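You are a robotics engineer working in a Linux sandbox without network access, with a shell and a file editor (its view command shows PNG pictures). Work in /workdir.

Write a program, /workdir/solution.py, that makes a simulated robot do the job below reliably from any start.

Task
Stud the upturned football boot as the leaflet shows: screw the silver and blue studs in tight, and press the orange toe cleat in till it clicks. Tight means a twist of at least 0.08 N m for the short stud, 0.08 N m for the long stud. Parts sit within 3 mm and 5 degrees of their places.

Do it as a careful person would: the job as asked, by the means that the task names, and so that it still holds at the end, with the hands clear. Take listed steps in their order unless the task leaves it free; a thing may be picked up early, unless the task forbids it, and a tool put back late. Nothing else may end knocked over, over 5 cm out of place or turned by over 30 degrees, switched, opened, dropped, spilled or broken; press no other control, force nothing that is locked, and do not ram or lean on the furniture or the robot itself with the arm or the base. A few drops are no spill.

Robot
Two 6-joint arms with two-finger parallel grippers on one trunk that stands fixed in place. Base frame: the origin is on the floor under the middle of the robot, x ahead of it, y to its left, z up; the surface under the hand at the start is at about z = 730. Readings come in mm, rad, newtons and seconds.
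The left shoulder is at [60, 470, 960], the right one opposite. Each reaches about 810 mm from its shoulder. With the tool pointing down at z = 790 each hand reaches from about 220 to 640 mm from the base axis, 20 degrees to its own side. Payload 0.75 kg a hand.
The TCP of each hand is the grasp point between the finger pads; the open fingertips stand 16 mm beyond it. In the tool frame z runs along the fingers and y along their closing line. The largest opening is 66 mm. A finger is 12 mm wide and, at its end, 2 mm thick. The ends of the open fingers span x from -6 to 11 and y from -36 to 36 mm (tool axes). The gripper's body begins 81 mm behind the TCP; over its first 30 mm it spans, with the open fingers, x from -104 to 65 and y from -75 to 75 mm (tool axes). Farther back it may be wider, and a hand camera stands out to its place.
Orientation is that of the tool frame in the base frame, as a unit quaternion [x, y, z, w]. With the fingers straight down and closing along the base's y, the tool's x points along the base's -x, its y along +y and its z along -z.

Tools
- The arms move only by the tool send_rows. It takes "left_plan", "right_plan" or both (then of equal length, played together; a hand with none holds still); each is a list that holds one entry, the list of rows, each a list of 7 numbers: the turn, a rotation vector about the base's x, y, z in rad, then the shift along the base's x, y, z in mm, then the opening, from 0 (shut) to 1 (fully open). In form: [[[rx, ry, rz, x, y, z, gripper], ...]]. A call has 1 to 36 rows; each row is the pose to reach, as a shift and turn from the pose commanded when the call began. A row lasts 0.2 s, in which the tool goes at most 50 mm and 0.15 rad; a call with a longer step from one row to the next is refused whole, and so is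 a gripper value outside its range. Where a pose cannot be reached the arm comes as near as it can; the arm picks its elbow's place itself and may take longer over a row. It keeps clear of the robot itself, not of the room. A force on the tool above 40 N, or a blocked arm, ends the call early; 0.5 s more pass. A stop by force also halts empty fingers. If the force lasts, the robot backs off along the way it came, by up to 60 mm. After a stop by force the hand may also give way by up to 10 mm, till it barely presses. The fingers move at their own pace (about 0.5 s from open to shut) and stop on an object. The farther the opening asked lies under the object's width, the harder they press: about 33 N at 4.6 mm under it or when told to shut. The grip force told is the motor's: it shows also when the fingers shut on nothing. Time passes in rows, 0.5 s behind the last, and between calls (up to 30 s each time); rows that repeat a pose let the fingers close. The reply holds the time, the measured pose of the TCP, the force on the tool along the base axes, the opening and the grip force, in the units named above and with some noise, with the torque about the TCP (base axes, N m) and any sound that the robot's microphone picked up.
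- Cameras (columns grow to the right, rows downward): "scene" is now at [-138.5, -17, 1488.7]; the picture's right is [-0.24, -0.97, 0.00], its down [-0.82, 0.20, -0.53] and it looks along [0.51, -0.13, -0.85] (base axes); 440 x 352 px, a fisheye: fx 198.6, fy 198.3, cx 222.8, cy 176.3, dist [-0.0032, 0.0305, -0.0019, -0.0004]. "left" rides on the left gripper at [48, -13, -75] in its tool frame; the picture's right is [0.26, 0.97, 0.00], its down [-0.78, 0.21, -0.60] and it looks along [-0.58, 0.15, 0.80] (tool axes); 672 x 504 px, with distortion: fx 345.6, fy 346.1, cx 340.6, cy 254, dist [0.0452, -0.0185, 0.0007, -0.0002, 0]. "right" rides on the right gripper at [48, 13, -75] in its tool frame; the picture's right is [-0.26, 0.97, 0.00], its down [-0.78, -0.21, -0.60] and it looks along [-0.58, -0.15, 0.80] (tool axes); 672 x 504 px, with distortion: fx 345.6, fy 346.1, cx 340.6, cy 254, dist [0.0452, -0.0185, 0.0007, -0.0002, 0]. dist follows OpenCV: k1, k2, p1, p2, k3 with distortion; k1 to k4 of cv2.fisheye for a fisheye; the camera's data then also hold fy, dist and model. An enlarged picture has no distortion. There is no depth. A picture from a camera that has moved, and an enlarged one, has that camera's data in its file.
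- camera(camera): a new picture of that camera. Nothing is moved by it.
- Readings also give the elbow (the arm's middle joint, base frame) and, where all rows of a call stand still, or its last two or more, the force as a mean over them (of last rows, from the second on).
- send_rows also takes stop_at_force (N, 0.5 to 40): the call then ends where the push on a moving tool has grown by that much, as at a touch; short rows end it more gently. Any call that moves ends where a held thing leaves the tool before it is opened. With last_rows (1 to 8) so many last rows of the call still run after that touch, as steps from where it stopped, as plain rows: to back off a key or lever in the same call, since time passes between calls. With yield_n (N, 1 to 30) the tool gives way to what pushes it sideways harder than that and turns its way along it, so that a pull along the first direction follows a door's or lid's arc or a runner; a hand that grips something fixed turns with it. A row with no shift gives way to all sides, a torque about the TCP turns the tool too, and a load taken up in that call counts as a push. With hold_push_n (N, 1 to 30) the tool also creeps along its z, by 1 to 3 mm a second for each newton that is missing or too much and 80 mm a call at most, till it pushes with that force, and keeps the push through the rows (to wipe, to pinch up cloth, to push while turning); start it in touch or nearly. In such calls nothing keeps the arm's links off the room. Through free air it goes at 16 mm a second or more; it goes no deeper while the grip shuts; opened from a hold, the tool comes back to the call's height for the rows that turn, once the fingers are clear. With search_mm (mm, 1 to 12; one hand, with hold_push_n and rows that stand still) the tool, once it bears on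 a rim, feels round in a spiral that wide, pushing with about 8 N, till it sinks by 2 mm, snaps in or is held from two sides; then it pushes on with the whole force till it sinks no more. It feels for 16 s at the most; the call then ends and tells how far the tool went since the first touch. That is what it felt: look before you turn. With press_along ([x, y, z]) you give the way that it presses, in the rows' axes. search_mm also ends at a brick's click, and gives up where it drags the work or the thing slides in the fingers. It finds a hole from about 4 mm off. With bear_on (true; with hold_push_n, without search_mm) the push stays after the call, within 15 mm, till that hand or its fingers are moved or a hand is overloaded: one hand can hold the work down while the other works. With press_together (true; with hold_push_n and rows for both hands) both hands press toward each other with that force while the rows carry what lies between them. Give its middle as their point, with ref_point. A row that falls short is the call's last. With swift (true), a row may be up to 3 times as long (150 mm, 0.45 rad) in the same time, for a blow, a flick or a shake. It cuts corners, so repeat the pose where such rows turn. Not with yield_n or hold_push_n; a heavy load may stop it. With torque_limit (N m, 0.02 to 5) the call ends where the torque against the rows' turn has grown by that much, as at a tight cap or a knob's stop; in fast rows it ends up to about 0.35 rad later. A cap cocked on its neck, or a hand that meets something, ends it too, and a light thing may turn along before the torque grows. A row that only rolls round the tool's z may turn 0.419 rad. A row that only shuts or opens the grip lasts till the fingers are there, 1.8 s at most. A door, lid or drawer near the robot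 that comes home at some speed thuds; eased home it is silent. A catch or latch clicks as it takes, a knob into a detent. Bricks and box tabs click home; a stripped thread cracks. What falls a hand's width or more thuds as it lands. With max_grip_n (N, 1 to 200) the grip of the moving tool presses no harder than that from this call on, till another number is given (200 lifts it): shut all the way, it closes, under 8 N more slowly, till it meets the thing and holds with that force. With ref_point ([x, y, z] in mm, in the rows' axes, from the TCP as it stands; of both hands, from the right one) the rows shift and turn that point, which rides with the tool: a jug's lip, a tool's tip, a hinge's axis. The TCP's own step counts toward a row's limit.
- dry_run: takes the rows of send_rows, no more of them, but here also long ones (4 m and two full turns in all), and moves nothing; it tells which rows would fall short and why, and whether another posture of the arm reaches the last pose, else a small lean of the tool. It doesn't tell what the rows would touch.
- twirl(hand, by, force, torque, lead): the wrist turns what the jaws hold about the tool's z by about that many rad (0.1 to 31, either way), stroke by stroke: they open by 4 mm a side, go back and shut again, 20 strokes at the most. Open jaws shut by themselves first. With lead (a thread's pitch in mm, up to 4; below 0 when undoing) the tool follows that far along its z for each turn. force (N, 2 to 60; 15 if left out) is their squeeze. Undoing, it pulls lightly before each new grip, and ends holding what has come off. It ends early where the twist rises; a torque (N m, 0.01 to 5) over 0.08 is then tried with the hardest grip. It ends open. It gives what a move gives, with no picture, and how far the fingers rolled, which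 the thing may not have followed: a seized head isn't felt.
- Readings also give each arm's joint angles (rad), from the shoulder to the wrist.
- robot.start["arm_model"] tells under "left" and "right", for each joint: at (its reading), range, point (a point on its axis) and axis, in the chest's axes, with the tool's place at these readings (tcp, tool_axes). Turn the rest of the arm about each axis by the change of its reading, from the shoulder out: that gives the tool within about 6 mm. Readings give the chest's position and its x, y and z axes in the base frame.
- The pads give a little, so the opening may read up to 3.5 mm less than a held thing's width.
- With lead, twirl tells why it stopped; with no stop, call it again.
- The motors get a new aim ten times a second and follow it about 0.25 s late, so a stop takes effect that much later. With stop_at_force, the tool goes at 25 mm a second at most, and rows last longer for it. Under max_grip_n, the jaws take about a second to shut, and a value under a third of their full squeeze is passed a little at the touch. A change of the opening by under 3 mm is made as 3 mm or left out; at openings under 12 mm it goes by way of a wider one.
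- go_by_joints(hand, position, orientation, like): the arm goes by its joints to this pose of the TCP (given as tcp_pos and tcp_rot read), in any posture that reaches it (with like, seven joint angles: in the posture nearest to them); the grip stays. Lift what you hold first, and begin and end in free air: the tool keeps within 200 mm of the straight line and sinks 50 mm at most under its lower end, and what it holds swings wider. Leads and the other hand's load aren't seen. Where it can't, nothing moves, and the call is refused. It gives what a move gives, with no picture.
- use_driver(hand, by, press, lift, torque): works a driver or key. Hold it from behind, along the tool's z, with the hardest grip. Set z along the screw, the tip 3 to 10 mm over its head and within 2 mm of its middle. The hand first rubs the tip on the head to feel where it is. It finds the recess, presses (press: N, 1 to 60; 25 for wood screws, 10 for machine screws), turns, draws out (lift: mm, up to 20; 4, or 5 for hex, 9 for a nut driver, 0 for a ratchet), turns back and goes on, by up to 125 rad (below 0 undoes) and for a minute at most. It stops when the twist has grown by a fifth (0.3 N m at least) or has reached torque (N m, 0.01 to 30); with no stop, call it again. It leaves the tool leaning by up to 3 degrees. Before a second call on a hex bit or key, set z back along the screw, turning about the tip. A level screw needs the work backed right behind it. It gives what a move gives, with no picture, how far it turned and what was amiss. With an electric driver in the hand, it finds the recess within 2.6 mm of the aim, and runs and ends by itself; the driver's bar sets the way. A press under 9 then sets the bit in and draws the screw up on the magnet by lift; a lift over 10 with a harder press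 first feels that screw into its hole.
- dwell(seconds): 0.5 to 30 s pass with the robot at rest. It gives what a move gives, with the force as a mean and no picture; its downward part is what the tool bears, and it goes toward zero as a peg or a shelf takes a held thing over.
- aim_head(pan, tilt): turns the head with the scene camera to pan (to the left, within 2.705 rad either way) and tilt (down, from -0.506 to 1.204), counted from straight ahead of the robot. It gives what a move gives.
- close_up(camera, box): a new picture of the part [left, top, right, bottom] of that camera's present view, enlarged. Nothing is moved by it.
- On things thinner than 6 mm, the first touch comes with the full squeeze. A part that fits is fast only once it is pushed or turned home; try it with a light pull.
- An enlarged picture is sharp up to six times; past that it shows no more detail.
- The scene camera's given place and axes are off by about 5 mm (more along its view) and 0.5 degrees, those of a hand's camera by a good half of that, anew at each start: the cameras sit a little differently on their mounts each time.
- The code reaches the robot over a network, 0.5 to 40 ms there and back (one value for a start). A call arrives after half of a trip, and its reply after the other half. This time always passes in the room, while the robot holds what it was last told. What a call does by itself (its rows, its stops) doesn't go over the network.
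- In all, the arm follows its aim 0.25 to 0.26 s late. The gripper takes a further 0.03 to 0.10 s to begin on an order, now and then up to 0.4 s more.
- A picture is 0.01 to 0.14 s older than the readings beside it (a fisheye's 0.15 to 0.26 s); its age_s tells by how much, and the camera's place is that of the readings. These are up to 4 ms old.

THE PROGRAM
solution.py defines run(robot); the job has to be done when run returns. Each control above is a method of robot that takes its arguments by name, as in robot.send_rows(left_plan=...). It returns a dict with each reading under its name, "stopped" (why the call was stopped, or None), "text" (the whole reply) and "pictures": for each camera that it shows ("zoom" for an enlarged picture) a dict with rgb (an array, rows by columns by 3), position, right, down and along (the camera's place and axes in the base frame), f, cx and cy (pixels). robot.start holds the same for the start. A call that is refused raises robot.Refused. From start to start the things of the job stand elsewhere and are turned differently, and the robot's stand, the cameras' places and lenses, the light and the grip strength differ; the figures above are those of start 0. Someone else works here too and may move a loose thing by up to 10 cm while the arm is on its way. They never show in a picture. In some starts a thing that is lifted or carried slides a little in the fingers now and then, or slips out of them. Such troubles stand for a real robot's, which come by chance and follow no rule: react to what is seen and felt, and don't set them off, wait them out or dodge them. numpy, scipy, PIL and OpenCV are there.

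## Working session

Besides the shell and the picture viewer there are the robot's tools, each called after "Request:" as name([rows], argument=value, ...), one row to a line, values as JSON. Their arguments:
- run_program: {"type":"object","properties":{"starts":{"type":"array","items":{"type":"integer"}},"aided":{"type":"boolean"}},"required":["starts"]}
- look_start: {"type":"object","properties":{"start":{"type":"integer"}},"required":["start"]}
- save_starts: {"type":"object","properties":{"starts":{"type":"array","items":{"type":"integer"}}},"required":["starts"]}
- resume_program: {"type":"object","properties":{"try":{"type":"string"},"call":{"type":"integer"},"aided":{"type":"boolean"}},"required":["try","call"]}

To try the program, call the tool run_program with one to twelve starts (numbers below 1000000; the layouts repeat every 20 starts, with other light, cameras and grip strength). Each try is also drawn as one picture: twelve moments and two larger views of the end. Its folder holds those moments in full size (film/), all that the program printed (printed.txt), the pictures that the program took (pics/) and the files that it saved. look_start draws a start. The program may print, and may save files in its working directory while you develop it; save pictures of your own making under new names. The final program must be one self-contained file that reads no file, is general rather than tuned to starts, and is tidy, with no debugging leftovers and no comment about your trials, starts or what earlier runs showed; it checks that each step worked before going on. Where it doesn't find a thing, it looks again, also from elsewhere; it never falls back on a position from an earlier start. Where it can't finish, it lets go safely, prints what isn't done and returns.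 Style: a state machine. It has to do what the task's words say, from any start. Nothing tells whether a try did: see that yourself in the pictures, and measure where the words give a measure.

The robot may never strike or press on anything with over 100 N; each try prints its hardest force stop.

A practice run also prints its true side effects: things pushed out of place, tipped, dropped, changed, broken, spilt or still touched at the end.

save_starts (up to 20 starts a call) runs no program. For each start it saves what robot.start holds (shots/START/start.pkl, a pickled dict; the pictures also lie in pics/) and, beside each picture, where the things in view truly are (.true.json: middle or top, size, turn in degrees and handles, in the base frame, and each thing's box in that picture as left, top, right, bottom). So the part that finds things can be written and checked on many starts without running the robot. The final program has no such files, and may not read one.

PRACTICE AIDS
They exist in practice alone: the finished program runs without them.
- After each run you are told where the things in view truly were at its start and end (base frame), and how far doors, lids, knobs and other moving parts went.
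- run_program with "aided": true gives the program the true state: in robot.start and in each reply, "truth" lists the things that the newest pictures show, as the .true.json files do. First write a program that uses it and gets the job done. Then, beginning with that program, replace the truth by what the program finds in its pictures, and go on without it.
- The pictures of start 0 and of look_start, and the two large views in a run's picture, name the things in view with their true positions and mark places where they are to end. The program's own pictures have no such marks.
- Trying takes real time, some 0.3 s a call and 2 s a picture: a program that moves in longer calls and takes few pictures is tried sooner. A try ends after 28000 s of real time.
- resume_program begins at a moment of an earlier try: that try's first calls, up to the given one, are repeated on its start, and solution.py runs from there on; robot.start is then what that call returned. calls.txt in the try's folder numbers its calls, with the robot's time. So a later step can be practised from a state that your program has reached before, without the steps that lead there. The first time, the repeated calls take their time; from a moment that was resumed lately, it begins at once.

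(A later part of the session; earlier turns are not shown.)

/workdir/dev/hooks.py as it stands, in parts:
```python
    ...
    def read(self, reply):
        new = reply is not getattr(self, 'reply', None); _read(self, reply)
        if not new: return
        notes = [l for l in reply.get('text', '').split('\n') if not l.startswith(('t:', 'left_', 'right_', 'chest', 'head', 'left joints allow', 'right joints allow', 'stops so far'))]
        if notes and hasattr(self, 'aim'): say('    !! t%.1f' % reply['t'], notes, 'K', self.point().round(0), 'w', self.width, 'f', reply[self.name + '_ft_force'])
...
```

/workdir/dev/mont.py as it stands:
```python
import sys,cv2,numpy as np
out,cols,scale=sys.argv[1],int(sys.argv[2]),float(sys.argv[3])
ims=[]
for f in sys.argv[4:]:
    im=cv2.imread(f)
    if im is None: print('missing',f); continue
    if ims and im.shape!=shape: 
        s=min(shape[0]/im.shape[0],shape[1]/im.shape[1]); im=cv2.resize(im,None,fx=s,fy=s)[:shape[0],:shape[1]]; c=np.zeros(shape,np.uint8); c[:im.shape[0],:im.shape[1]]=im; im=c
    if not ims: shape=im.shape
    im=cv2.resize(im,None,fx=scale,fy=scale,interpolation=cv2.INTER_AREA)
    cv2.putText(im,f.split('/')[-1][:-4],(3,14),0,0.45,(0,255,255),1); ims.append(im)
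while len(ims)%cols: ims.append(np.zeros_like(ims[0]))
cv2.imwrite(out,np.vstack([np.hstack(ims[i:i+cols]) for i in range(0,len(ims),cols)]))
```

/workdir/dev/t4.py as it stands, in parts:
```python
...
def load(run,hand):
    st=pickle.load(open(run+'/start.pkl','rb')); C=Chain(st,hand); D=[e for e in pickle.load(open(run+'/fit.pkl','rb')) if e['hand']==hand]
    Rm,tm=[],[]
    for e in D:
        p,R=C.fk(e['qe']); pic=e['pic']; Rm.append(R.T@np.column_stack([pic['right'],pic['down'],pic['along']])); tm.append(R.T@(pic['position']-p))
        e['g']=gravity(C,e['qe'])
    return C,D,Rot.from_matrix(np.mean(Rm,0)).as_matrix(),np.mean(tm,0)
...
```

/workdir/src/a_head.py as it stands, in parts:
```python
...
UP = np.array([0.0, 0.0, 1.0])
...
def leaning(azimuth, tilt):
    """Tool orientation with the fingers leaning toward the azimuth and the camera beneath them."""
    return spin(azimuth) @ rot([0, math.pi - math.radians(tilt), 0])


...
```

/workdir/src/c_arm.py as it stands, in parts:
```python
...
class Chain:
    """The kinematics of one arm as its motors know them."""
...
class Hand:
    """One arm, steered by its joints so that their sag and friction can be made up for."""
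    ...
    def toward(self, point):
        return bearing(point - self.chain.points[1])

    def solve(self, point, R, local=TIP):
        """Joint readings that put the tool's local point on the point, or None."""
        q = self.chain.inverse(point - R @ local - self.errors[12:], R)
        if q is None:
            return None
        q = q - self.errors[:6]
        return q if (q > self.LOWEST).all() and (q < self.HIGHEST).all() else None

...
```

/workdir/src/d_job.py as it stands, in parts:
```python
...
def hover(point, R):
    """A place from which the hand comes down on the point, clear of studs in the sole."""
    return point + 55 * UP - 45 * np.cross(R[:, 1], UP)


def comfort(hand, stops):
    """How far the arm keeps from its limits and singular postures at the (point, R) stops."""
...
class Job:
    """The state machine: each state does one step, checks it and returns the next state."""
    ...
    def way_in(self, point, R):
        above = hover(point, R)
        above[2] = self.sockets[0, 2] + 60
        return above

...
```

```bash
cd /workdir && cat runs/021_start21/printed.txt; grep -n "" runs/021_start21/trace.txt | cut -c1-230 | grep -n -B25 -A25 "stopped\|force" | sed -n 1,120p
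```

```text
screw: the fingers shut to 19.0 mm, not on the silver stud
insert: stopped in row 2 (right hand): the force on the tool passed its limit at 40 N (the readings are from after the stop); the commanded pose is now the measured one
recover: stopped in row 2 (right hand): the force on the tool passed its limit at 40 N (the readings are from after the stop); the commanded pose is now the measured one
insert: the right hand does not get to [536. 112. 866.]
insert: the blue stud is not in the fingers as it was
insert: the blue stud is not in the fingers as it was
insert: the blue stud is not in the fingers as it was
Not done: blue stud, blue stud, toe cleat
262-262:== recover todo [3] right t938 call 505
263-263:== screw todo [3] right t942 call 509
264-264:    v110 short score 0.61 share 0.85 [531.42  -7.17 851.18] yaw 13.7 lean [0.2 0.3] | K-S [-2.   0.3 27. ] S-B [0.37 0.02 0.35] w 28.2
265-265:      settle [ 0.2 -0.4 -0.2] 0 [ 0.2 -0.4 -0.2] [52. 21.  1.  1.]
266-266:    v111 short score 0.67 share 0.81 [530.58  -7.82 851.33] yaw 13.0 lean [0.6 0.2] | K-S [0.4 0.7 0.3] S-B [-0.46 -0.63  0.5 ] w 27.9
267-267:    tighten False w [15.0, 15.0, 15.0, 15.0] mz [-0.11, 0.07, 0.02, 0.05]
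268-268:      settle [ 1.1 -0.6  0.2] 0 [ 1.1 -0.6  0.2] [52. 20.  2.  1.]
269-269:    v112 short score 0.66 share 0.85 [530.67  -7.99 851.29] yaw 24.7 lean [0.4 0.1] | K-S [1.1 1.5 3.7] S-B [-0.38 -0.81  0.46] w 27.9
270-270:    tighten True w [15.0, 15.0, 15.0, 15.6] mz [-0.06, 0.05, 0.15, 0.33]
271-271:== find_part todo [4] right t963 call 528
272-272:    v115 long score 0.76 share 0.84 [ 510.59 -222.61  742.76] yaw 0.5 lean [-0.  -0.1] | K-S [-51.7 -13.9 179.2] S-B  w 66.0
273-273:    v115 long score 0.00 share 0.82 [ 510.57 -222.61  742.82] yaw 0.6 lean [-0.  -0.1] | K-S [-51.7 -13.9 179.2] S-B  w 66.0
274-274:    v115 long score 0.00 share 0.75 [ 510.46 -222.63  743.03] yaw 0.4 lean [ 0.1 -0. ] | K-S [-51.6 -13.9 179. ] S-B  w 66.0
275-275:    plan True 5 az 61 tilt 52 az 51 tilt 52
276-276:== pick todo [4] right t968 call 534
277-277:    v116 long score 0.74 share 0.79 [ 510.62 -221.6   741.06] yaw 0.0 lean [-0.1  0.1] | K-S [ 2.  -1.6 36.7] S-B  w 32.0
278-278:    v117 long score 0.74 share 0.76 [ 510.25 -222.41  742.74] yaw 0.4 lean [ 0.1 -0.1] | K-S [ 2.9  0.8 13.7] S-B  w 32.0
279-279:      settle [2.9 0.8 4.2] 1 [ 1.3 -0.1  1.3] [52. 19. -1.  2.]
280-280:      settle [-0.6 -0.7  0.7] 0 [-0.6 -0.7  0.7] [52. 19. -1.  2.]
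281-281:    v118 long score 0.59 share 0.64 [ 510.37 -223.95  766.27] yaw -2.5 lean [1.  1.6] | K-S [-0.6 -0.1  1.3] S-B  w 15.0
282-282:== insert todo [4] right t981 call 545
283-283:    v119 long score 0.64 share 0.62 [505.85  75.29 899.62] yaw -12.8 lean [1.9 1.6] | K-S [-0.4  0.2  1.4] S-B  w 15.0
284-284:      settle [-2.  -1.1  1.8] 1 [ 0.  -0.7 -2.1] [53. 21.  0.  2.]
285-285:    v120 long score 0.65 share 0.64 [536.   111.   863.75] yaw -11.9 lean [0.6 0.1] | K-S [-0.2  0.3  1.4] S-B [-0.2  -0.86 12.92] w 15.0
286-286:    v120 boss score 0.57 share 0.70 [536.66 111.24 850.46] yaw -0.0 lean [0.1 0.2] | K-S [-0.9  0.1 14.7] S-B [ 0.46 -0.62 -0.37] w 15.0
287:287:    !! t989.3 ['stopped in row 2 (right hand): the force on the tool passed its limit at 40 N (the readings are from after the stop); the commanded pose is now the measured one'] K [536. 112. 858.] w 15.0 f [4.5, 5.5, -0.5]
288-288:      settle [-0.7 -0.2  3.3] 3 [-0.2  0.2 -4. ] [53. 21. -0.  2.]
289-289:== recover todo [4] right t989 call 553
290:290:    !! t991.9 ['stopped in row 2 (right hand): the force on the tool passed its limit at 40 N (the readings are from after the stop); the commanded pose is now the measured one'] K [533. 107. 874.] w 0.0 f [-13.1, -15.7, 9.2]
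291-291:== recover todo [4] right t992 call 555
292-292:== find_part todo [4] right t996 call 559
293-293:    v123 long score 0.77 share 0.80 [ 558.63 -221.86  742.84] yaw 0.5 lean [-0.1 -0.2] | K-S [-99.9 -15.8 178.7] S-B  w 66.0
294-294:    v123 long score 0.00 share 0.79 [ 558.59 -221.86  742.91] yaw 0.4 lean [-0.1 -0.2] | K-S [-99.8 -15.8 178.6] S-B  w 66.0
295-295:    v123 long score 0.00 share 0.80 [ 558.55 -221.86  743.01] yaw 0.4 lean [-0.1 -0.2] | K-S [-99.8 -15.8 178.5] S-B  w 66.0
296-296:    plan True 5 az 60 tilt 52 az 51 tilt 52
297-297:== pick todo [4] right t1001 call 565
298-298:    v124 long score 0.72 share 0.76 [ 558.99 -222.27  743.23] yaw 0.0 lean [-0.2 -0. ] | K-S [ 2.6  0.4 32.1] S-B  w 32.0
299-299:    v125 long score 0.71 share 0.74 [ 557.9  -222.21  742.19] yaw 0.3 lean [0. 0.] | K-S [ 2.3  0.2 13.4] S-B  w 32.0
300-300:      settle [2.3 0.2 3.9] 1 [ 0.1 -0.   0.3] [50. 20.  2.  1.]
301-301:      settle [1.8 1.  1.3] 1 [0.7 0.8 0.8] [50. 19.  4.  1.]
302-302:    v126 long score 0.60 share 0.66 [ 557.99 -223.1   765.26] yaw -1.9 lean [0.9 1. ] | K-S [0.4 1.6 1. ] S-B  w 15.0
303-303:== insert todo [4] right t1016 call 577
304-304:    v127 long score 0.62 share 0.65 [505.64  76.43 902.49] yaw -10.1 lean [1.7 0.6] | K-S [0.6 1.2 1.2] S-B  w 15.0
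305-305:      settle [-0.1  0.2 12.1] 14 [ 1.5  2.  10.4] [53. 19. -6. -5.]
306-306:== recover todo [4] right t1031 call 594
307-307:== insert todo [4] right t1034 call 597
308-308:    v128 long score 0.33 share 0.30 [506.74  75.72 898.82] yaw -12.8 lean [-0.9  0.6] | K-S [ 0.8  1.7 -0.6] S-B  w 15.0
309-309:== recover todo [4] right t1034 call 599
310-310:== insert todo [4] right t1035 call 600
311-311:    v129 long score 0.36 share 0.29 [505.46  74.4  904.47] yaw -12.6 lean [0.3 2.3] | K-S [ 0.8  1.8 -0.5] S-B  w 15.0
312-312:== recover todo [4] right t1036 call 602
313-313:== insert todo [4] right t1037 call 603
314-314:    v130 long score 0.35 share 0.32 [509.12  76.6  900.92] yaw -12.9 lean [-0.8  1.3] | K-S [-0.5  0.3 -0. ] S-B  w 15.0
315-315:== give_up todo [4] right t1038 call 605
```

```bash
cd /workdir && grep -h " boss score" runs/020_*/trace.txt runs/021_*/trace.txt | awk '{print $4, $6}' | sort -k2 -n | head -20; grep -h " boss score" runs/020_*/trace.txt runs/021_*/trace.txt | wc -l; grep -h "== insert" runs/020_*/trace.txt runs/021_*/trace.txt | wc -l; cat runs/02[01]_*/printed.txt | sort | uniq -c | sort -rn | cut -c1-200; python dev/mont.py /tmp/m.png 3 0.6 runs/021_start21/v12[7-9].jpg; cat dev/off.py; python - <<'E'
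import json
d=json.load(open('/workdir/start0/pics/000_scene.true.json')) if __import__('os').path.exists('/workdir/start0/pics/000_scene.true.json') else None
print(d)
E
```

```text
0.18 0.00
0.53 0.57
0.54 0.57
0.59 0.57
0.51 0.59
0.58 0.59
0.47 0.60
0.54 0.60
0.54 0.60
0.55 0.60
0.55 0.60
0.68 0.62
0.73 0.62
0.54 0.63
0.65 0.63
0.57 0.64
0.69 0.64
0.71 0.64
0.49 0.65
0.60 0.65
178
177
     19 The boot is studded.
      7 screw: the stud does not come tight
      3 screw: the left hand cannot reach [588.   6. 861.]
      3 insert: the silver stud did not stay in its socket
      3 insert: the blue stud is not in the fingers as it was
      2 screw: the silver stud is not where it was
      2 screw: the left hand cannot reach [587.   6. 862.]
      2 screw: stopped in row 3 (left hand): the held thing left the tool; the commanded pose is now the measured one
      2 recover: the right hand cannot reach [531. 116. 878.]
      2 insert: the silver stud is not in the fingers as it was
      2 Not done: silver stud, silver stud, silver stud, silver stud, blue stud, blue stud, toe cleat
      1 screw: the left hand cannot reach [588.   6. 862.]
      1 screw: the fingers shut to 19.5 mm, not on the silver stud
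      1 screw: the fingers shut to 19.1 mm, not on the silver stud
      1 screw: the fingers shut to 19.0 mm, not on the silver stud
      1 screw: stopped in row 9 (right hand): the held thing left the tool; the commanded pose is now the measured one
      1 recover: stopped in row 2 (right hand): the force on the tool passed its limit at 40 N (the readings are from after the stop); the commanded pose is now the measured one
      1 press: the toe cleat is not where it was
      1 press: the cleat has not gone home
      1 insert: the silver stud is not where it was
      1 insert: the right hand does not get to [536. 112. 866.]
      1 insert: the right hand cannot reach [531. 116. 878.]
      1 insert: the left hand does not get to [583.  -3. 871.]
      1 insert: stopped in row 3 (left hand): the force on the tool passed its limit at 40 N (the readings are from after the stop); the commanded pose is now the measured one
      1 insert: stopped in row 2 (right hand): the force on the tool passed its limit at 40 N (the readings are from after the stop); the commanded pose is now the measured one
      1 Not done: silver stud, silver stud, blue stud, blue stud, toe cleat
      1 Not done: blue stud, toe cleat
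      1 Not done: blue stud, blue stud, toe cleat
import glob,pickle,sys,time
for f in sorted(glob.glob('/workdir/src/*.py')): exec(compile(open(f).read(),f,'exec'))
np.set_printoptions(precision=2, suppress=True, linewidth=200)
def views(run):
    out=[]
    for e in pickle.load(open(run+'/log.pkl','rb')):
        pic=dict(rgb=cv2.imread(f"{run}/{e['tag']}.jpg")[:,:,::-1],right=e['R'][:,0],down=e['R'][:,1],along=e['R'][:,2],position=e['eye'],f=e['f'][0],fy=e['f'][1],cx=e['centre'][0],cy=e['centre'][1],dist=e['dist'],model='radial' if e['dist'] is not None else None)
        v=View(pic); v.e=e; v.tag=e['tag']; out.append(v)
    return out
def draw(v,kind,pose,im=None):
    im=np.ascontiguousarray(v.rgb[:,:,::-1]) if im is None else im
    for u in seen_edges(v,kind,pose,None)[1]: cv2.circle(im,tuple(np.round(u*16).astype(int)),12,(0,255,0),-1,cv2.LINE_AA,4)
    return im
SW=np.c_[557+SOLE[:,1],119-SOLE[:,0],858+0*SOLE[:,0]]
None
```

View /tmp/m.png

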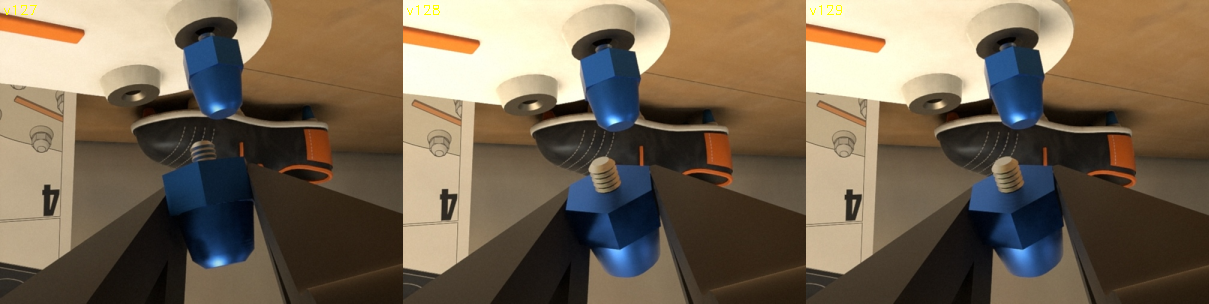

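```bash
cd /workdir && grep -B6 -A8 " boss score 0.18" runs/02[01]_*/trace.txt | cut -c1-220; cat > dev/reach.py <<'E'
exec(open('dev/off.py').read())
import os
def job_from(path):
    name, calls, d, i, hands = pickle.load(open(path,'rb'))
    job = Job.__new__(Job); job.__dict__.update(d); job.hands=[]
    for hd, cd, ld, reply in hands:
        h = Hand.__new__(Hand); h.__dict__.update(hd); h.reply = reply
        h.chain = Chain.__new__(Chain); h.chain.__dict__.update(cd); job.hands.append(h)
    job.hand=job.hands[i]; return job
if __name__=='__main__':
  for run in sorted(glob.glob('runs/02[01]_*')):
    cks=sorted(glob.glob(run+'/ck_*_find_part.pkl'),key=lambda s:int(s.split('ck_')[1].split('_')[0]))
    if not cks: continue
    job=job_from(cks[0]); out=[]
    for k in range(7):
        top=job.sockets[k]
        best=max(((comfort(h,[(top+6*UP,leaning(h.toward(top)+a,t)) for a in (-40,0,40)]),h.name[0],t) for h in job.hands for t in range(28,53,3)))
        out.append('%s%d %.2f'%(best[1],best[2],best[0]))
    print(run[5:], job.sockets[2].round(0), ' | '.join(out))
E
python dev/reach.py
```

```text
runs/020_start12/trace.txt-      settle [1.1 0.2 1.2] 4 [-0.9  0.3 -1.3] [48. 17.  0.  3.]
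runs/020_start12/trace.txt-    v084 long score 0.57 share 0.68 [ 552.36 -218.55  777.27] yaw -0.5 lean [-0.3  0.5] | K-S [-0.3  0.5  0.7] S-B  w 14.8
runs/020_start12/trace.txt-== insert todo [5] right t277 call 286
runs/020_start12/trace.txt-    v085 long score 0.57 share 0.70 [502.85  80.85 908.19] yaw -9.4 lean [-0.1  1.1] | K-S [-0.2  0.6  0.8] S-B  w 14.8
runs/020_start12/trace.txt-      settle [-0.1 -0.6  2.7] 0 [-0.1 -0.6  2.7] [53. 17.  5.  2.]
runs/020_start12/trace.txt-    v086 long score 0.59 share 0.67 [532.63 115.33 878.42] yaw -9.1 lean [0.2 0.3] | K-S [-0.2  0.6  0.8] S-B [-0.12 -0.64 17.67] w 14.8
runs/020_start12/trace.txt:    v086 boss score 0.18 share 0.00 [532.13 116.49 858.48] yaw 0.0 lean [0. 0.] | K-S [ 0.3 -0.6 20.8] S-B [-0.62  0.52 -2.28] w 14.8
runs/020_start12/trace.txt-      settle [-0.1 -0.6  7.7] 3 [-0.5 -0.1  0.8] [55. 17.  7.  1.]
runs/020_start12/trace.txt-    v087 long score 0.59 share 0.66 [532.44 116.2  865.73] yaw -8.5 lean [0.1 0.1] | K-S [-1.2 -0.7  1.6] S-B [-0.31  0.23  4.98] w 14.8
runs/020_start12/trace.txt-    v088 long score 0.71 share 0.84 [532.43 116.74 865.75] yaw -8.2 lean [-0.1 -0. ] | K-S [-1.3 -0.9  0.8] S-B [-0.32  0.77  5.  ] w 27.7
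runs/020_start12/trace.txt-== recover todo [5] right t287 call 298
runs/020_start12/trace.txt-== recover todo [5] right t288 call 299
runs/020_start12/trace.txt-== give_up todo [5] right t289 call 300
runs/020_start12/trace.txt-left [-0.5  0.1 -0.5  2.2 -1.  -1.1] [-0.9  1.4  2. ] [-8.1  1.   1.7] [0.9 0.8 1.4 1.3 1.9 0.5 1.  1.3 1.2]
runs/020_start12/trace.txt-right [-1.3  0.2 -0.6  4.1 -0.5  1.3] [-1.4  2.9  1.5] [-8.8 -6.4  3.6] [1.  0.8 1.4 0.9 0.9 1.  0.4 1.  0.8]
020_start1 [591.  12. 840.] r43 0.48 | r31 0.68 | r52 0.30 | r40 0.55 | l31 0.66 | l28 0.73 | r31 0.70
020_start10 [588.   2. 865.] r43 0.49 | r31 0.66 | l52 0.32 | l40 0.55 | l31 0.67 | l28 0.74 | r31 0.68
020_start11 [592.   5. 858.] r40 0.51 | r28 0.68 | r49 0.33 | r37 0.56 | l31 0.66 | l28 0.74 | r28 0.71
020_start12 [583.  -3. 861.] r43 0.48 | r31 0.66 | r52 0.30 | r40 0.53 | l31 0.66 | l28 0.73 | r31 0.69
020_start2 [593.   3. 856.] r43 0.47 | r31 0.67 | l49 0.32 | l37 0.55 | l28 0.69 | l28 0.64 | r31 0.70
020_start3 [599.  -2. 864.] r40 0.51 | r28 0.68 | r49 0.33 | r37 0.55 | l34 0.65 | l28 0.74 | r28 0.70
020_start4 [587.  -6. 846.] r40 0.51 | r31 0.68 | l52 0.30 | l40 0.54 | l31 0.67 | l28 0.73 | r28 0.69
020_start5 [580.   4. 856.] r40 0.50 | r31 0.69 | l52 0.30 | l40 0.55 | l31 0.68 | l28 0.71 | r31 0.68
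020_start6 [578.   7. 857.] r40 0.51 | r28 0.67 | r49 0.34 | l40 0.55 | l31 0.67 | l28 0.71 | r28 0.69
020_start7 [586.  -4. 865.] r40 0.47 | r31 0.67 | l52 0.29 | r40 0.54 | l31 0.68 | l28 0.70 | r31 0.69
020_start8 [584.  -5. 858.] r40 0.51 | r31 0.69 | r49 0.31 | l40 0.55 | l31 0.67 | l28 0.72 | r28 0.68
020_start9 [581.   8. 861.] r40 0.51 | r31 0.68 | l52 0.30 | l40 0.55 | l31 0.68 | l28 0.72 | r28 0.68
021_start13 [589.  -4. 855.] r40 0.51 | r28 0.68 | l49 0.34 | l37 0.54 | l31 0.69 | l28 0.68 | r28 0.70
021_start14 [597.   7. 847.] r43 0.48 | r31 0.67 | r52 0.30 | r40 0.55 | l31 0.66 | l28 0.73 | r31 0.69
021_start15 [596.   3. 853.] r40 0.49 | r31 0.68 | l52 0.32 | l40 0.55 | l31 0.67 | l28 0.74 | r31 0.68
021_start16 [578.  -4. 856.] r40 0.50 | r31 0.68 | r49 0.29 | r40 0.54 | l34 0.65 | l28 0.76 | r31 0.69
021_start17 [596.  -0. 857.] r40 0.52 | r28 0.67 | r49 0.34 | l37 0.55 | l28 0.68 | l28 0.65 | r28 0.70
021_start18 [583.  -1. 844.] r40 0.47 | r31 0.67 | l52 0.30 | l40 0.54 | l31 0.67 | l28 0.71 | r31 0.69
021_start19 [587.   6. 852.] r43 0.50 | r31 0.66 | l49 0.34 | l37 0.54 | l28 0.68 | l28 0.66 | r31 0.69
021_start20 [589.   3. 860.] r43 0.49 | r31 0.68 | r52 0.31 | r40 0.56 | l31 0.67 | l28 0.71 | r31 0.70
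021_start21 [587.  -7. 851.] r43 0.47 | r31 0.67 | r52 0.30 | r40 0.55 | l31 0.66 | l28 0.73 | r31 0.70
021_start22 [583.   2. 844.] r43 0.47 | r31 0.67 | l49 0.31 | l37 0.57 | l28 0.69 | l28 0.63 | r31 0.69
021_start23 [593.  -2. 858.] r40 0.51 | r28 0.68 | r49 0.33 | r37 0.54 | l31 0.65 | l28 0.74 | r28 0.70
021_start24 [587.   1. 858.] r40 0.53 | r31 0.68 | r49 0.33 | l40 0.56 | l31 0.68 | l28 0.73 | r28 0.69
```

```bash
cd /workdir && python dev/mont.py /tmp/m.png 3 0.7 runs/020_start12/v086.jpg runs/021_start21/v120.jpg runs/021_start20/v102.jpg; cat > /tmp/r2.py <<'E'
exec(open('dev/reach.py').read().split("if __name__")[0])
for run in ['runs/020_start7','runs/021_start16','runs/021_start19']:
    cks=sorted(glob.glob(run+'/ck_*_find_part.pkl'),key=lambda s:int(s.split('ck_')[1].split('_')[0]))
    job=job_from(cks[0]); top=job.sockets[2]
    for h in job.hands:
        for t in (46,49,52):
            print(run[5:],h.name,t,[None if (q:=h.solve(top+3*UP,leaning(h.toward(top)+a,t))) is None else q[[1,2,4]].round(2).tolist() for a in (-45,-40,0,40,45)])
E
python /tmp/r2.py
```

```text
020_start7 left 46 [None, [1.18, 0.39, 1.1], [0.88, 0.99, 0.48], [1.12, 0.51, 1.03], None]
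020_start7 left 49 [None, [1.12, 0.53, 1.03], [0.86, 1.06, 0.38], [1.08, 0.61, 0.96], None]
020_start7 left 52 [None, [1.09, 0.62, 0.97], [0.84, 1.12, 0.28], [1.06, 0.69, 0.91], [1.15, 0.52, 1.05]]
020_start7 right 46 [None, None, [0.89, 0.97, 0.48], [1.17, 0.43, 1.05], None]
020_start7 right 49 [None, [1.15, 0.48, 1.03], [0.87, 1.05, 0.38], [1.11, 0.56, 0.97], None]
020_start7 right 52 [None, [1.11, 0.59, 0.97], [0.85, 1.11, 0.28], [1.08, 0.66, 0.92], [1.19, 0.44, 1.07]]
021_start16 left 46 [None, None, [0.93, 0.9, 0.57], None, None]
021_start16 left 49 [None, None, [0.9, 0.98, 0.46], [1.19, 0.42, 1.07], None]
021_start16 left 52 [None, None, [0.88, 1.05, 0.36], [1.14, 0.55, 1.0], None]
021_start16 right 46 [None, [1.18, 0.41, 1.08], [0.89, 0.98, 0.48], [1.16, 0.44, 1.06], None]
021_start16 right 49 [None, [1.12, 0.54, 1.0], [0.87, 1.05, 0.38], [1.11, 0.56, 0.99], None]
021_start16 right 52 [None, [1.09, 0.63, 0.95], [0.85, 1.11, 0.28], [1.09, 0.65, 0.94], None]
021_start19 left 46 [None, [1.12, 0.52, 1.0], [0.87, 1.01, 0.43], [1.13, 0.5, 1.01], None]
021_start19 left 49 [None, [1.08, 0.62, 0.93], [0.85, 1.08, 0.33], [1.09, 0.61, 0.95], None]
021_start19 left 52 [[1.15, 0.52, 1.02], [1.06, 0.7, 0.89], [0.83, 1.14, 0.23], [1.06, 0.69, 0.9], [1.16, 0.49, 1.04]]
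021_start19 right 46 [None, None, [0.9, 0.94, 0.52], None, None]
021_start19 right 49 [None, [1.16, 0.47, 1.05], [0.88, 1.02, 0.42], [1.17, 0.44, 1.06], None]
021_start19 right 52 [None, [1.12, 0.58, 0.98], [0.86, 1.09, 0.32], [1.13, 0.56, 0.99], None]
```

View /tmp/m.png

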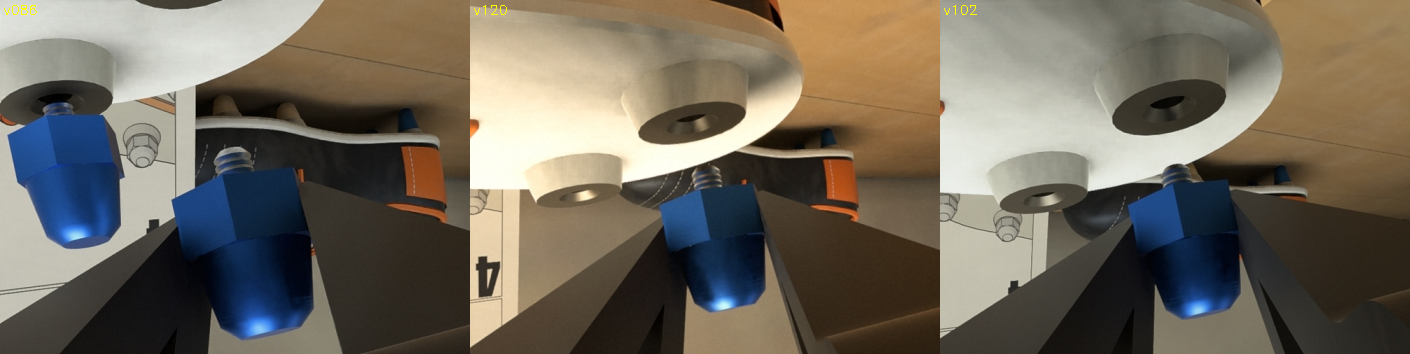

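```bash
cd /workdir && cat > /tmp/r3.py <<'E'
exec(open('dev/reach.py').read().split("if __name__")[0])
for run in sorted(glob.glob('runs/02[01]_*')):
    cks=sorted(glob.glob(run+'/ck_*_find_part.pkl'),key=lambda s:int(s.split('ck_')[1].split('_')[0]))
    job=job_from(cks[0]); out=[]
    for k in (0,2,3):
        top=job.sockets[k]
        def stops(h,t): return [(top+6*UP,leaning(h.toward(top)+a,t)) for a in (-42,0,42)]
        e,i,t=max(((comfort(h,stops(h,t)),i,t) for i,h in enumerate(job.hands) for t in range(28,53,3)))
        h=job.hands[i]; h.LOWEST=h.LOWEST.copy(); h.LOWEST[4]=0
        R=leaning(h.toward(top),t)
        qs=[h.solve(p,R) for p in (top+3*UP,top+28*UP,hover(top,R),job.way_in(top,R))]
        q1=max(h.solve(top+3*UP,leaning(h.toward(top)+a,t))[1] for a in (-40,40))
        out.append('%s%d %.2f q1 %.2f q4 %s'%(h.name[0],t,e,q1,[None if q is None else round(q[4],2) for q in qs]))
    print(run[5:], ' | '.join(out).replace('np.float64',''))
E
python /tmp/r3.py
```

```text
020_start1 r43 0.48 q1 0.96 q4 [(0.47), (0.53), (0.47), (0.48)] | r52 0.27 q1 1.10 q4 [(0.29), (0.35), (0.27), (0.29)] | r40 0.53 q1 0.94 q4 [(0.54), (0.6), (0.54), (0.56)]
020_start10 r43 0.47 q1 0.98 q4 [(0.49), (0.55), (0.48), (0.49)] | l52 0.25 q1 1.11 q4 [(0.32), (0.37), (0.3), (0.31)] | l40 0.51 q1 0.95 q4 [(0.57), (0.63), (0.56), (0.58)]
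020_start11 r40 0.51 q1 0.94 q4 [(0.5), (0.56), (0.5), (0.51)] | r49 0.31 q1 1.08 q4 [(0.32), (0.38), (0.3), (0.32)] | r37 0.52 q1 0.93 q4 [(0.57), (0.64), (0.58), (0.59)]
020_start12 r43 0.48 q1 0.98 q4 [(0.48), (0.54), (0.47), (0.49)] | r52 0.20 q1 1.13 q4 [(0.3), (0.36), (0.28), (0.29)] | r40 0.49 q1 0.96 q4 [(0.55), (0.61), (0.55), (0.56)]
020_start2 r43 0.47 q1 0.96 q4 [(0.47), (0.52), (0.46), (0.48)] | l49 0.29 q1 1.08 q4 [(0.31), (0.37), (0.3), (0.31)] | r40 0.52 q1 0.94 q4 [(0.54), (0.6), (0.54), (0.55)]
020_start3 r40 0.51 q1 0.95 q4 [(0.5), (0.56), (0.5), (0.51)] | r49 0.28 q1 1.09 q4 [(0.32), (0.38), (0.31), (0.32)] | r37 0.51 q1 0.94 q4 [(0.58), (0.64), (0.58), (0.59)]
020_start4 r40 0.46 q1 0.97 q4 [(0.53), (0.59), (0.52), (0.54)] | r52 0.26 q1 1.09 q4 [(0.25), (0.31), (0.24), (0.25)] | r40 0.51 q1 0.93 q4 [(0.5), (0.56), (0.51), (0.52)]
020_start5 r43 0.46 q1 0.95 q4 [(0.45), (0.51), (0.45), (0.47)] | r52 0.28 q1 1.09 q4 [(0.27), (0.33), (0.26), (0.27)] | r40 0.53 q1 0.93 q4 [(0.52), (0.58), (0.53), (0.54)]
020_start6 r40 0.50 q1 0.96 q4 [(0.51), (0.57), (0.5), (0.52)] | r49 0.27 q1 1.09 q4 [(0.33), (0.39), (0.31), (0.32)] | l40 0.51 q1 0.95 q4 [(0.54), (0.6), (0.54), (0.56)]
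020_start7 r43 0.46 q1 0.97 q4 [(0.46), (0.52), (0.46), (0.47)] | l52 0.29 q1 1.09 q4 [(0.28), (0.34), (0.27), (0.28)] | l40 0.53 q1 0.93 q4 [(0.53), (0.59), (0.53), (0.55)]
020_start8 r40 0.47 q1 0.97 q4 [(0.54), (0.61), (0.54), (0.55)] | r52 0.28 q1 1.08 q4 [(0.27), (0.32), (0.25), (0.27)] | r40 0.53 q1 0.93 q4 [(0.52), (0.58), (0.52), (0.54)]
020_start9 r40 0.47 q1 0.97 q4 [(0.53), (0.59), (0.52), (0.53)] | l52 0.29 q1 1.10 q4 [(0.3), (0.35), (0.28), (0.29)] | l40 0.53 q1 0.94 q4 [(0.55), (0.61), (0.55), (0.56)]
021_start13 r40 0.50 q1 0.95 q4 [(0.5), (0.56), (0.5), (0.51)] | l52 0.26 q1 1.07 q4 [(0.26), (0.31), (0.24), (0.26)] | l40 0.51 q1 0.91 q4 [(0.51), (0.57), (0.51), (0.53)]
021_start14 r43 0.48 q1 0.97 q4 [(0.47), (0.53), (0.47), (0.48)] | r52 0.25 q1 1.11 q4 [(0.29), (0.35), (0.27), (0.28)] | r40 0.51 q1 0.95 q4 [(0.54), (0.6), (0.54), (0.55)]
021_start15 r43 0.45 q1 0.95 q4 [(0.45), (0.51), (0.45), (0.46)] | r52 0.28 q1 1.10 q4 [(0.27), (0.33), (0.25), (0.27)] | r40 0.53 q1 0.94 q4 [(0.52), (0.58), (0.52), (0.54)]
021_start16 r43 0.46 q1 0.96 q4 [(0.45), (0.51), (0.45), (0.47)] | r52 0.28 q1 1.09 q4 [(0.28), (0.33), (0.26), (0.27)] | r40 0.54 q1 0.94 q4 [(0.53), (0.59), (0.53), (0.54)]
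021_start17 r40 0.51 q1 0.95 q4 [(0.51), (0.57), (0.51), (0.52)] | l49 0.28 q1 1.09 q4 [(0.32), (0.38), (0.3), (0.32)] | l37 0.51 q1 0.94 q4 [(0.57), (0.63), (0.57), (0.59)]
021_start18 r43 0.46 q1 0.96 q4 [(0.46), (0.52), (0.46), (0.47)] | r52 0.25 q1 1.11 q4 [(0.28), (0.34), (0.26), (0.28)] | r40 0.51 q1 0.95 q4 [(0.53), (0.59), (0.53), (0.55)]
021_start19 r43 0.48 q1 0.98 q4 [(0.49), (0.55), (0.49), (0.5)] | l49 0.27 q1 1.09 q4 [(0.33), (0.39), (0.31), (0.33)] | l37 0.50 q1 0.94 q4 [(0.58), (0.65), (0.58), (0.6)]
021_start20 r43 0.49 q1 0.96 q4 [(0.48), (0.54), (0.48), (0.49)] | r52 0.28 q1 1.10 q4 [(0.3), (0.36), (0.28), (0.3)] | r40 0.53 q1 0.94 q4 [(0.55), (0.61), (0.55), (0.57)]
021_start21 r43 0.47 q1 0.96 q4 [(0.47), (0.53), (0.46), (0.48)] | r52 0.26 q1 1.11 q4 [(0.29), (0.35), (0.27), (0.28)] | r40 0.52 q1 0.94 q4 [(0.54), (0.6), (0.54), (0.55)]
021_start22 r43 0.47 q1 0.97 q4 [(0.46), (0.52), (0.46), (0.47)] | l49 0.31 q1 1.07 q4 [(0.3), (0.36), (0.29), (0.3)] | l37 0.54 q1 0.93 q4 [(0.56), (0.62), (0.56), (0.57)]
021_start23 r40 0.50 q1 0.95 q4 [(0.5), (0.56), (0.5), (0.51)] | r49 0.27 q1 1.09 q4 [(0.32), (0.38), (0.31), (0.32)] | r37 0.50 q1 0.94 q4 [(0.58), (0.64), (0.58), (0.59)]
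021_start24 r40 0.48 q1 0.96 q4 [(0.53), (0.59), (0.52), (0.54)] | l52 0.27 q1 1.10 q4 [(0.31), (0.36), (0.29), (0.3)] | l40 0.52 q1 0.94 q4 [(0.56), (0.62), (0.56), (0.57)]
```

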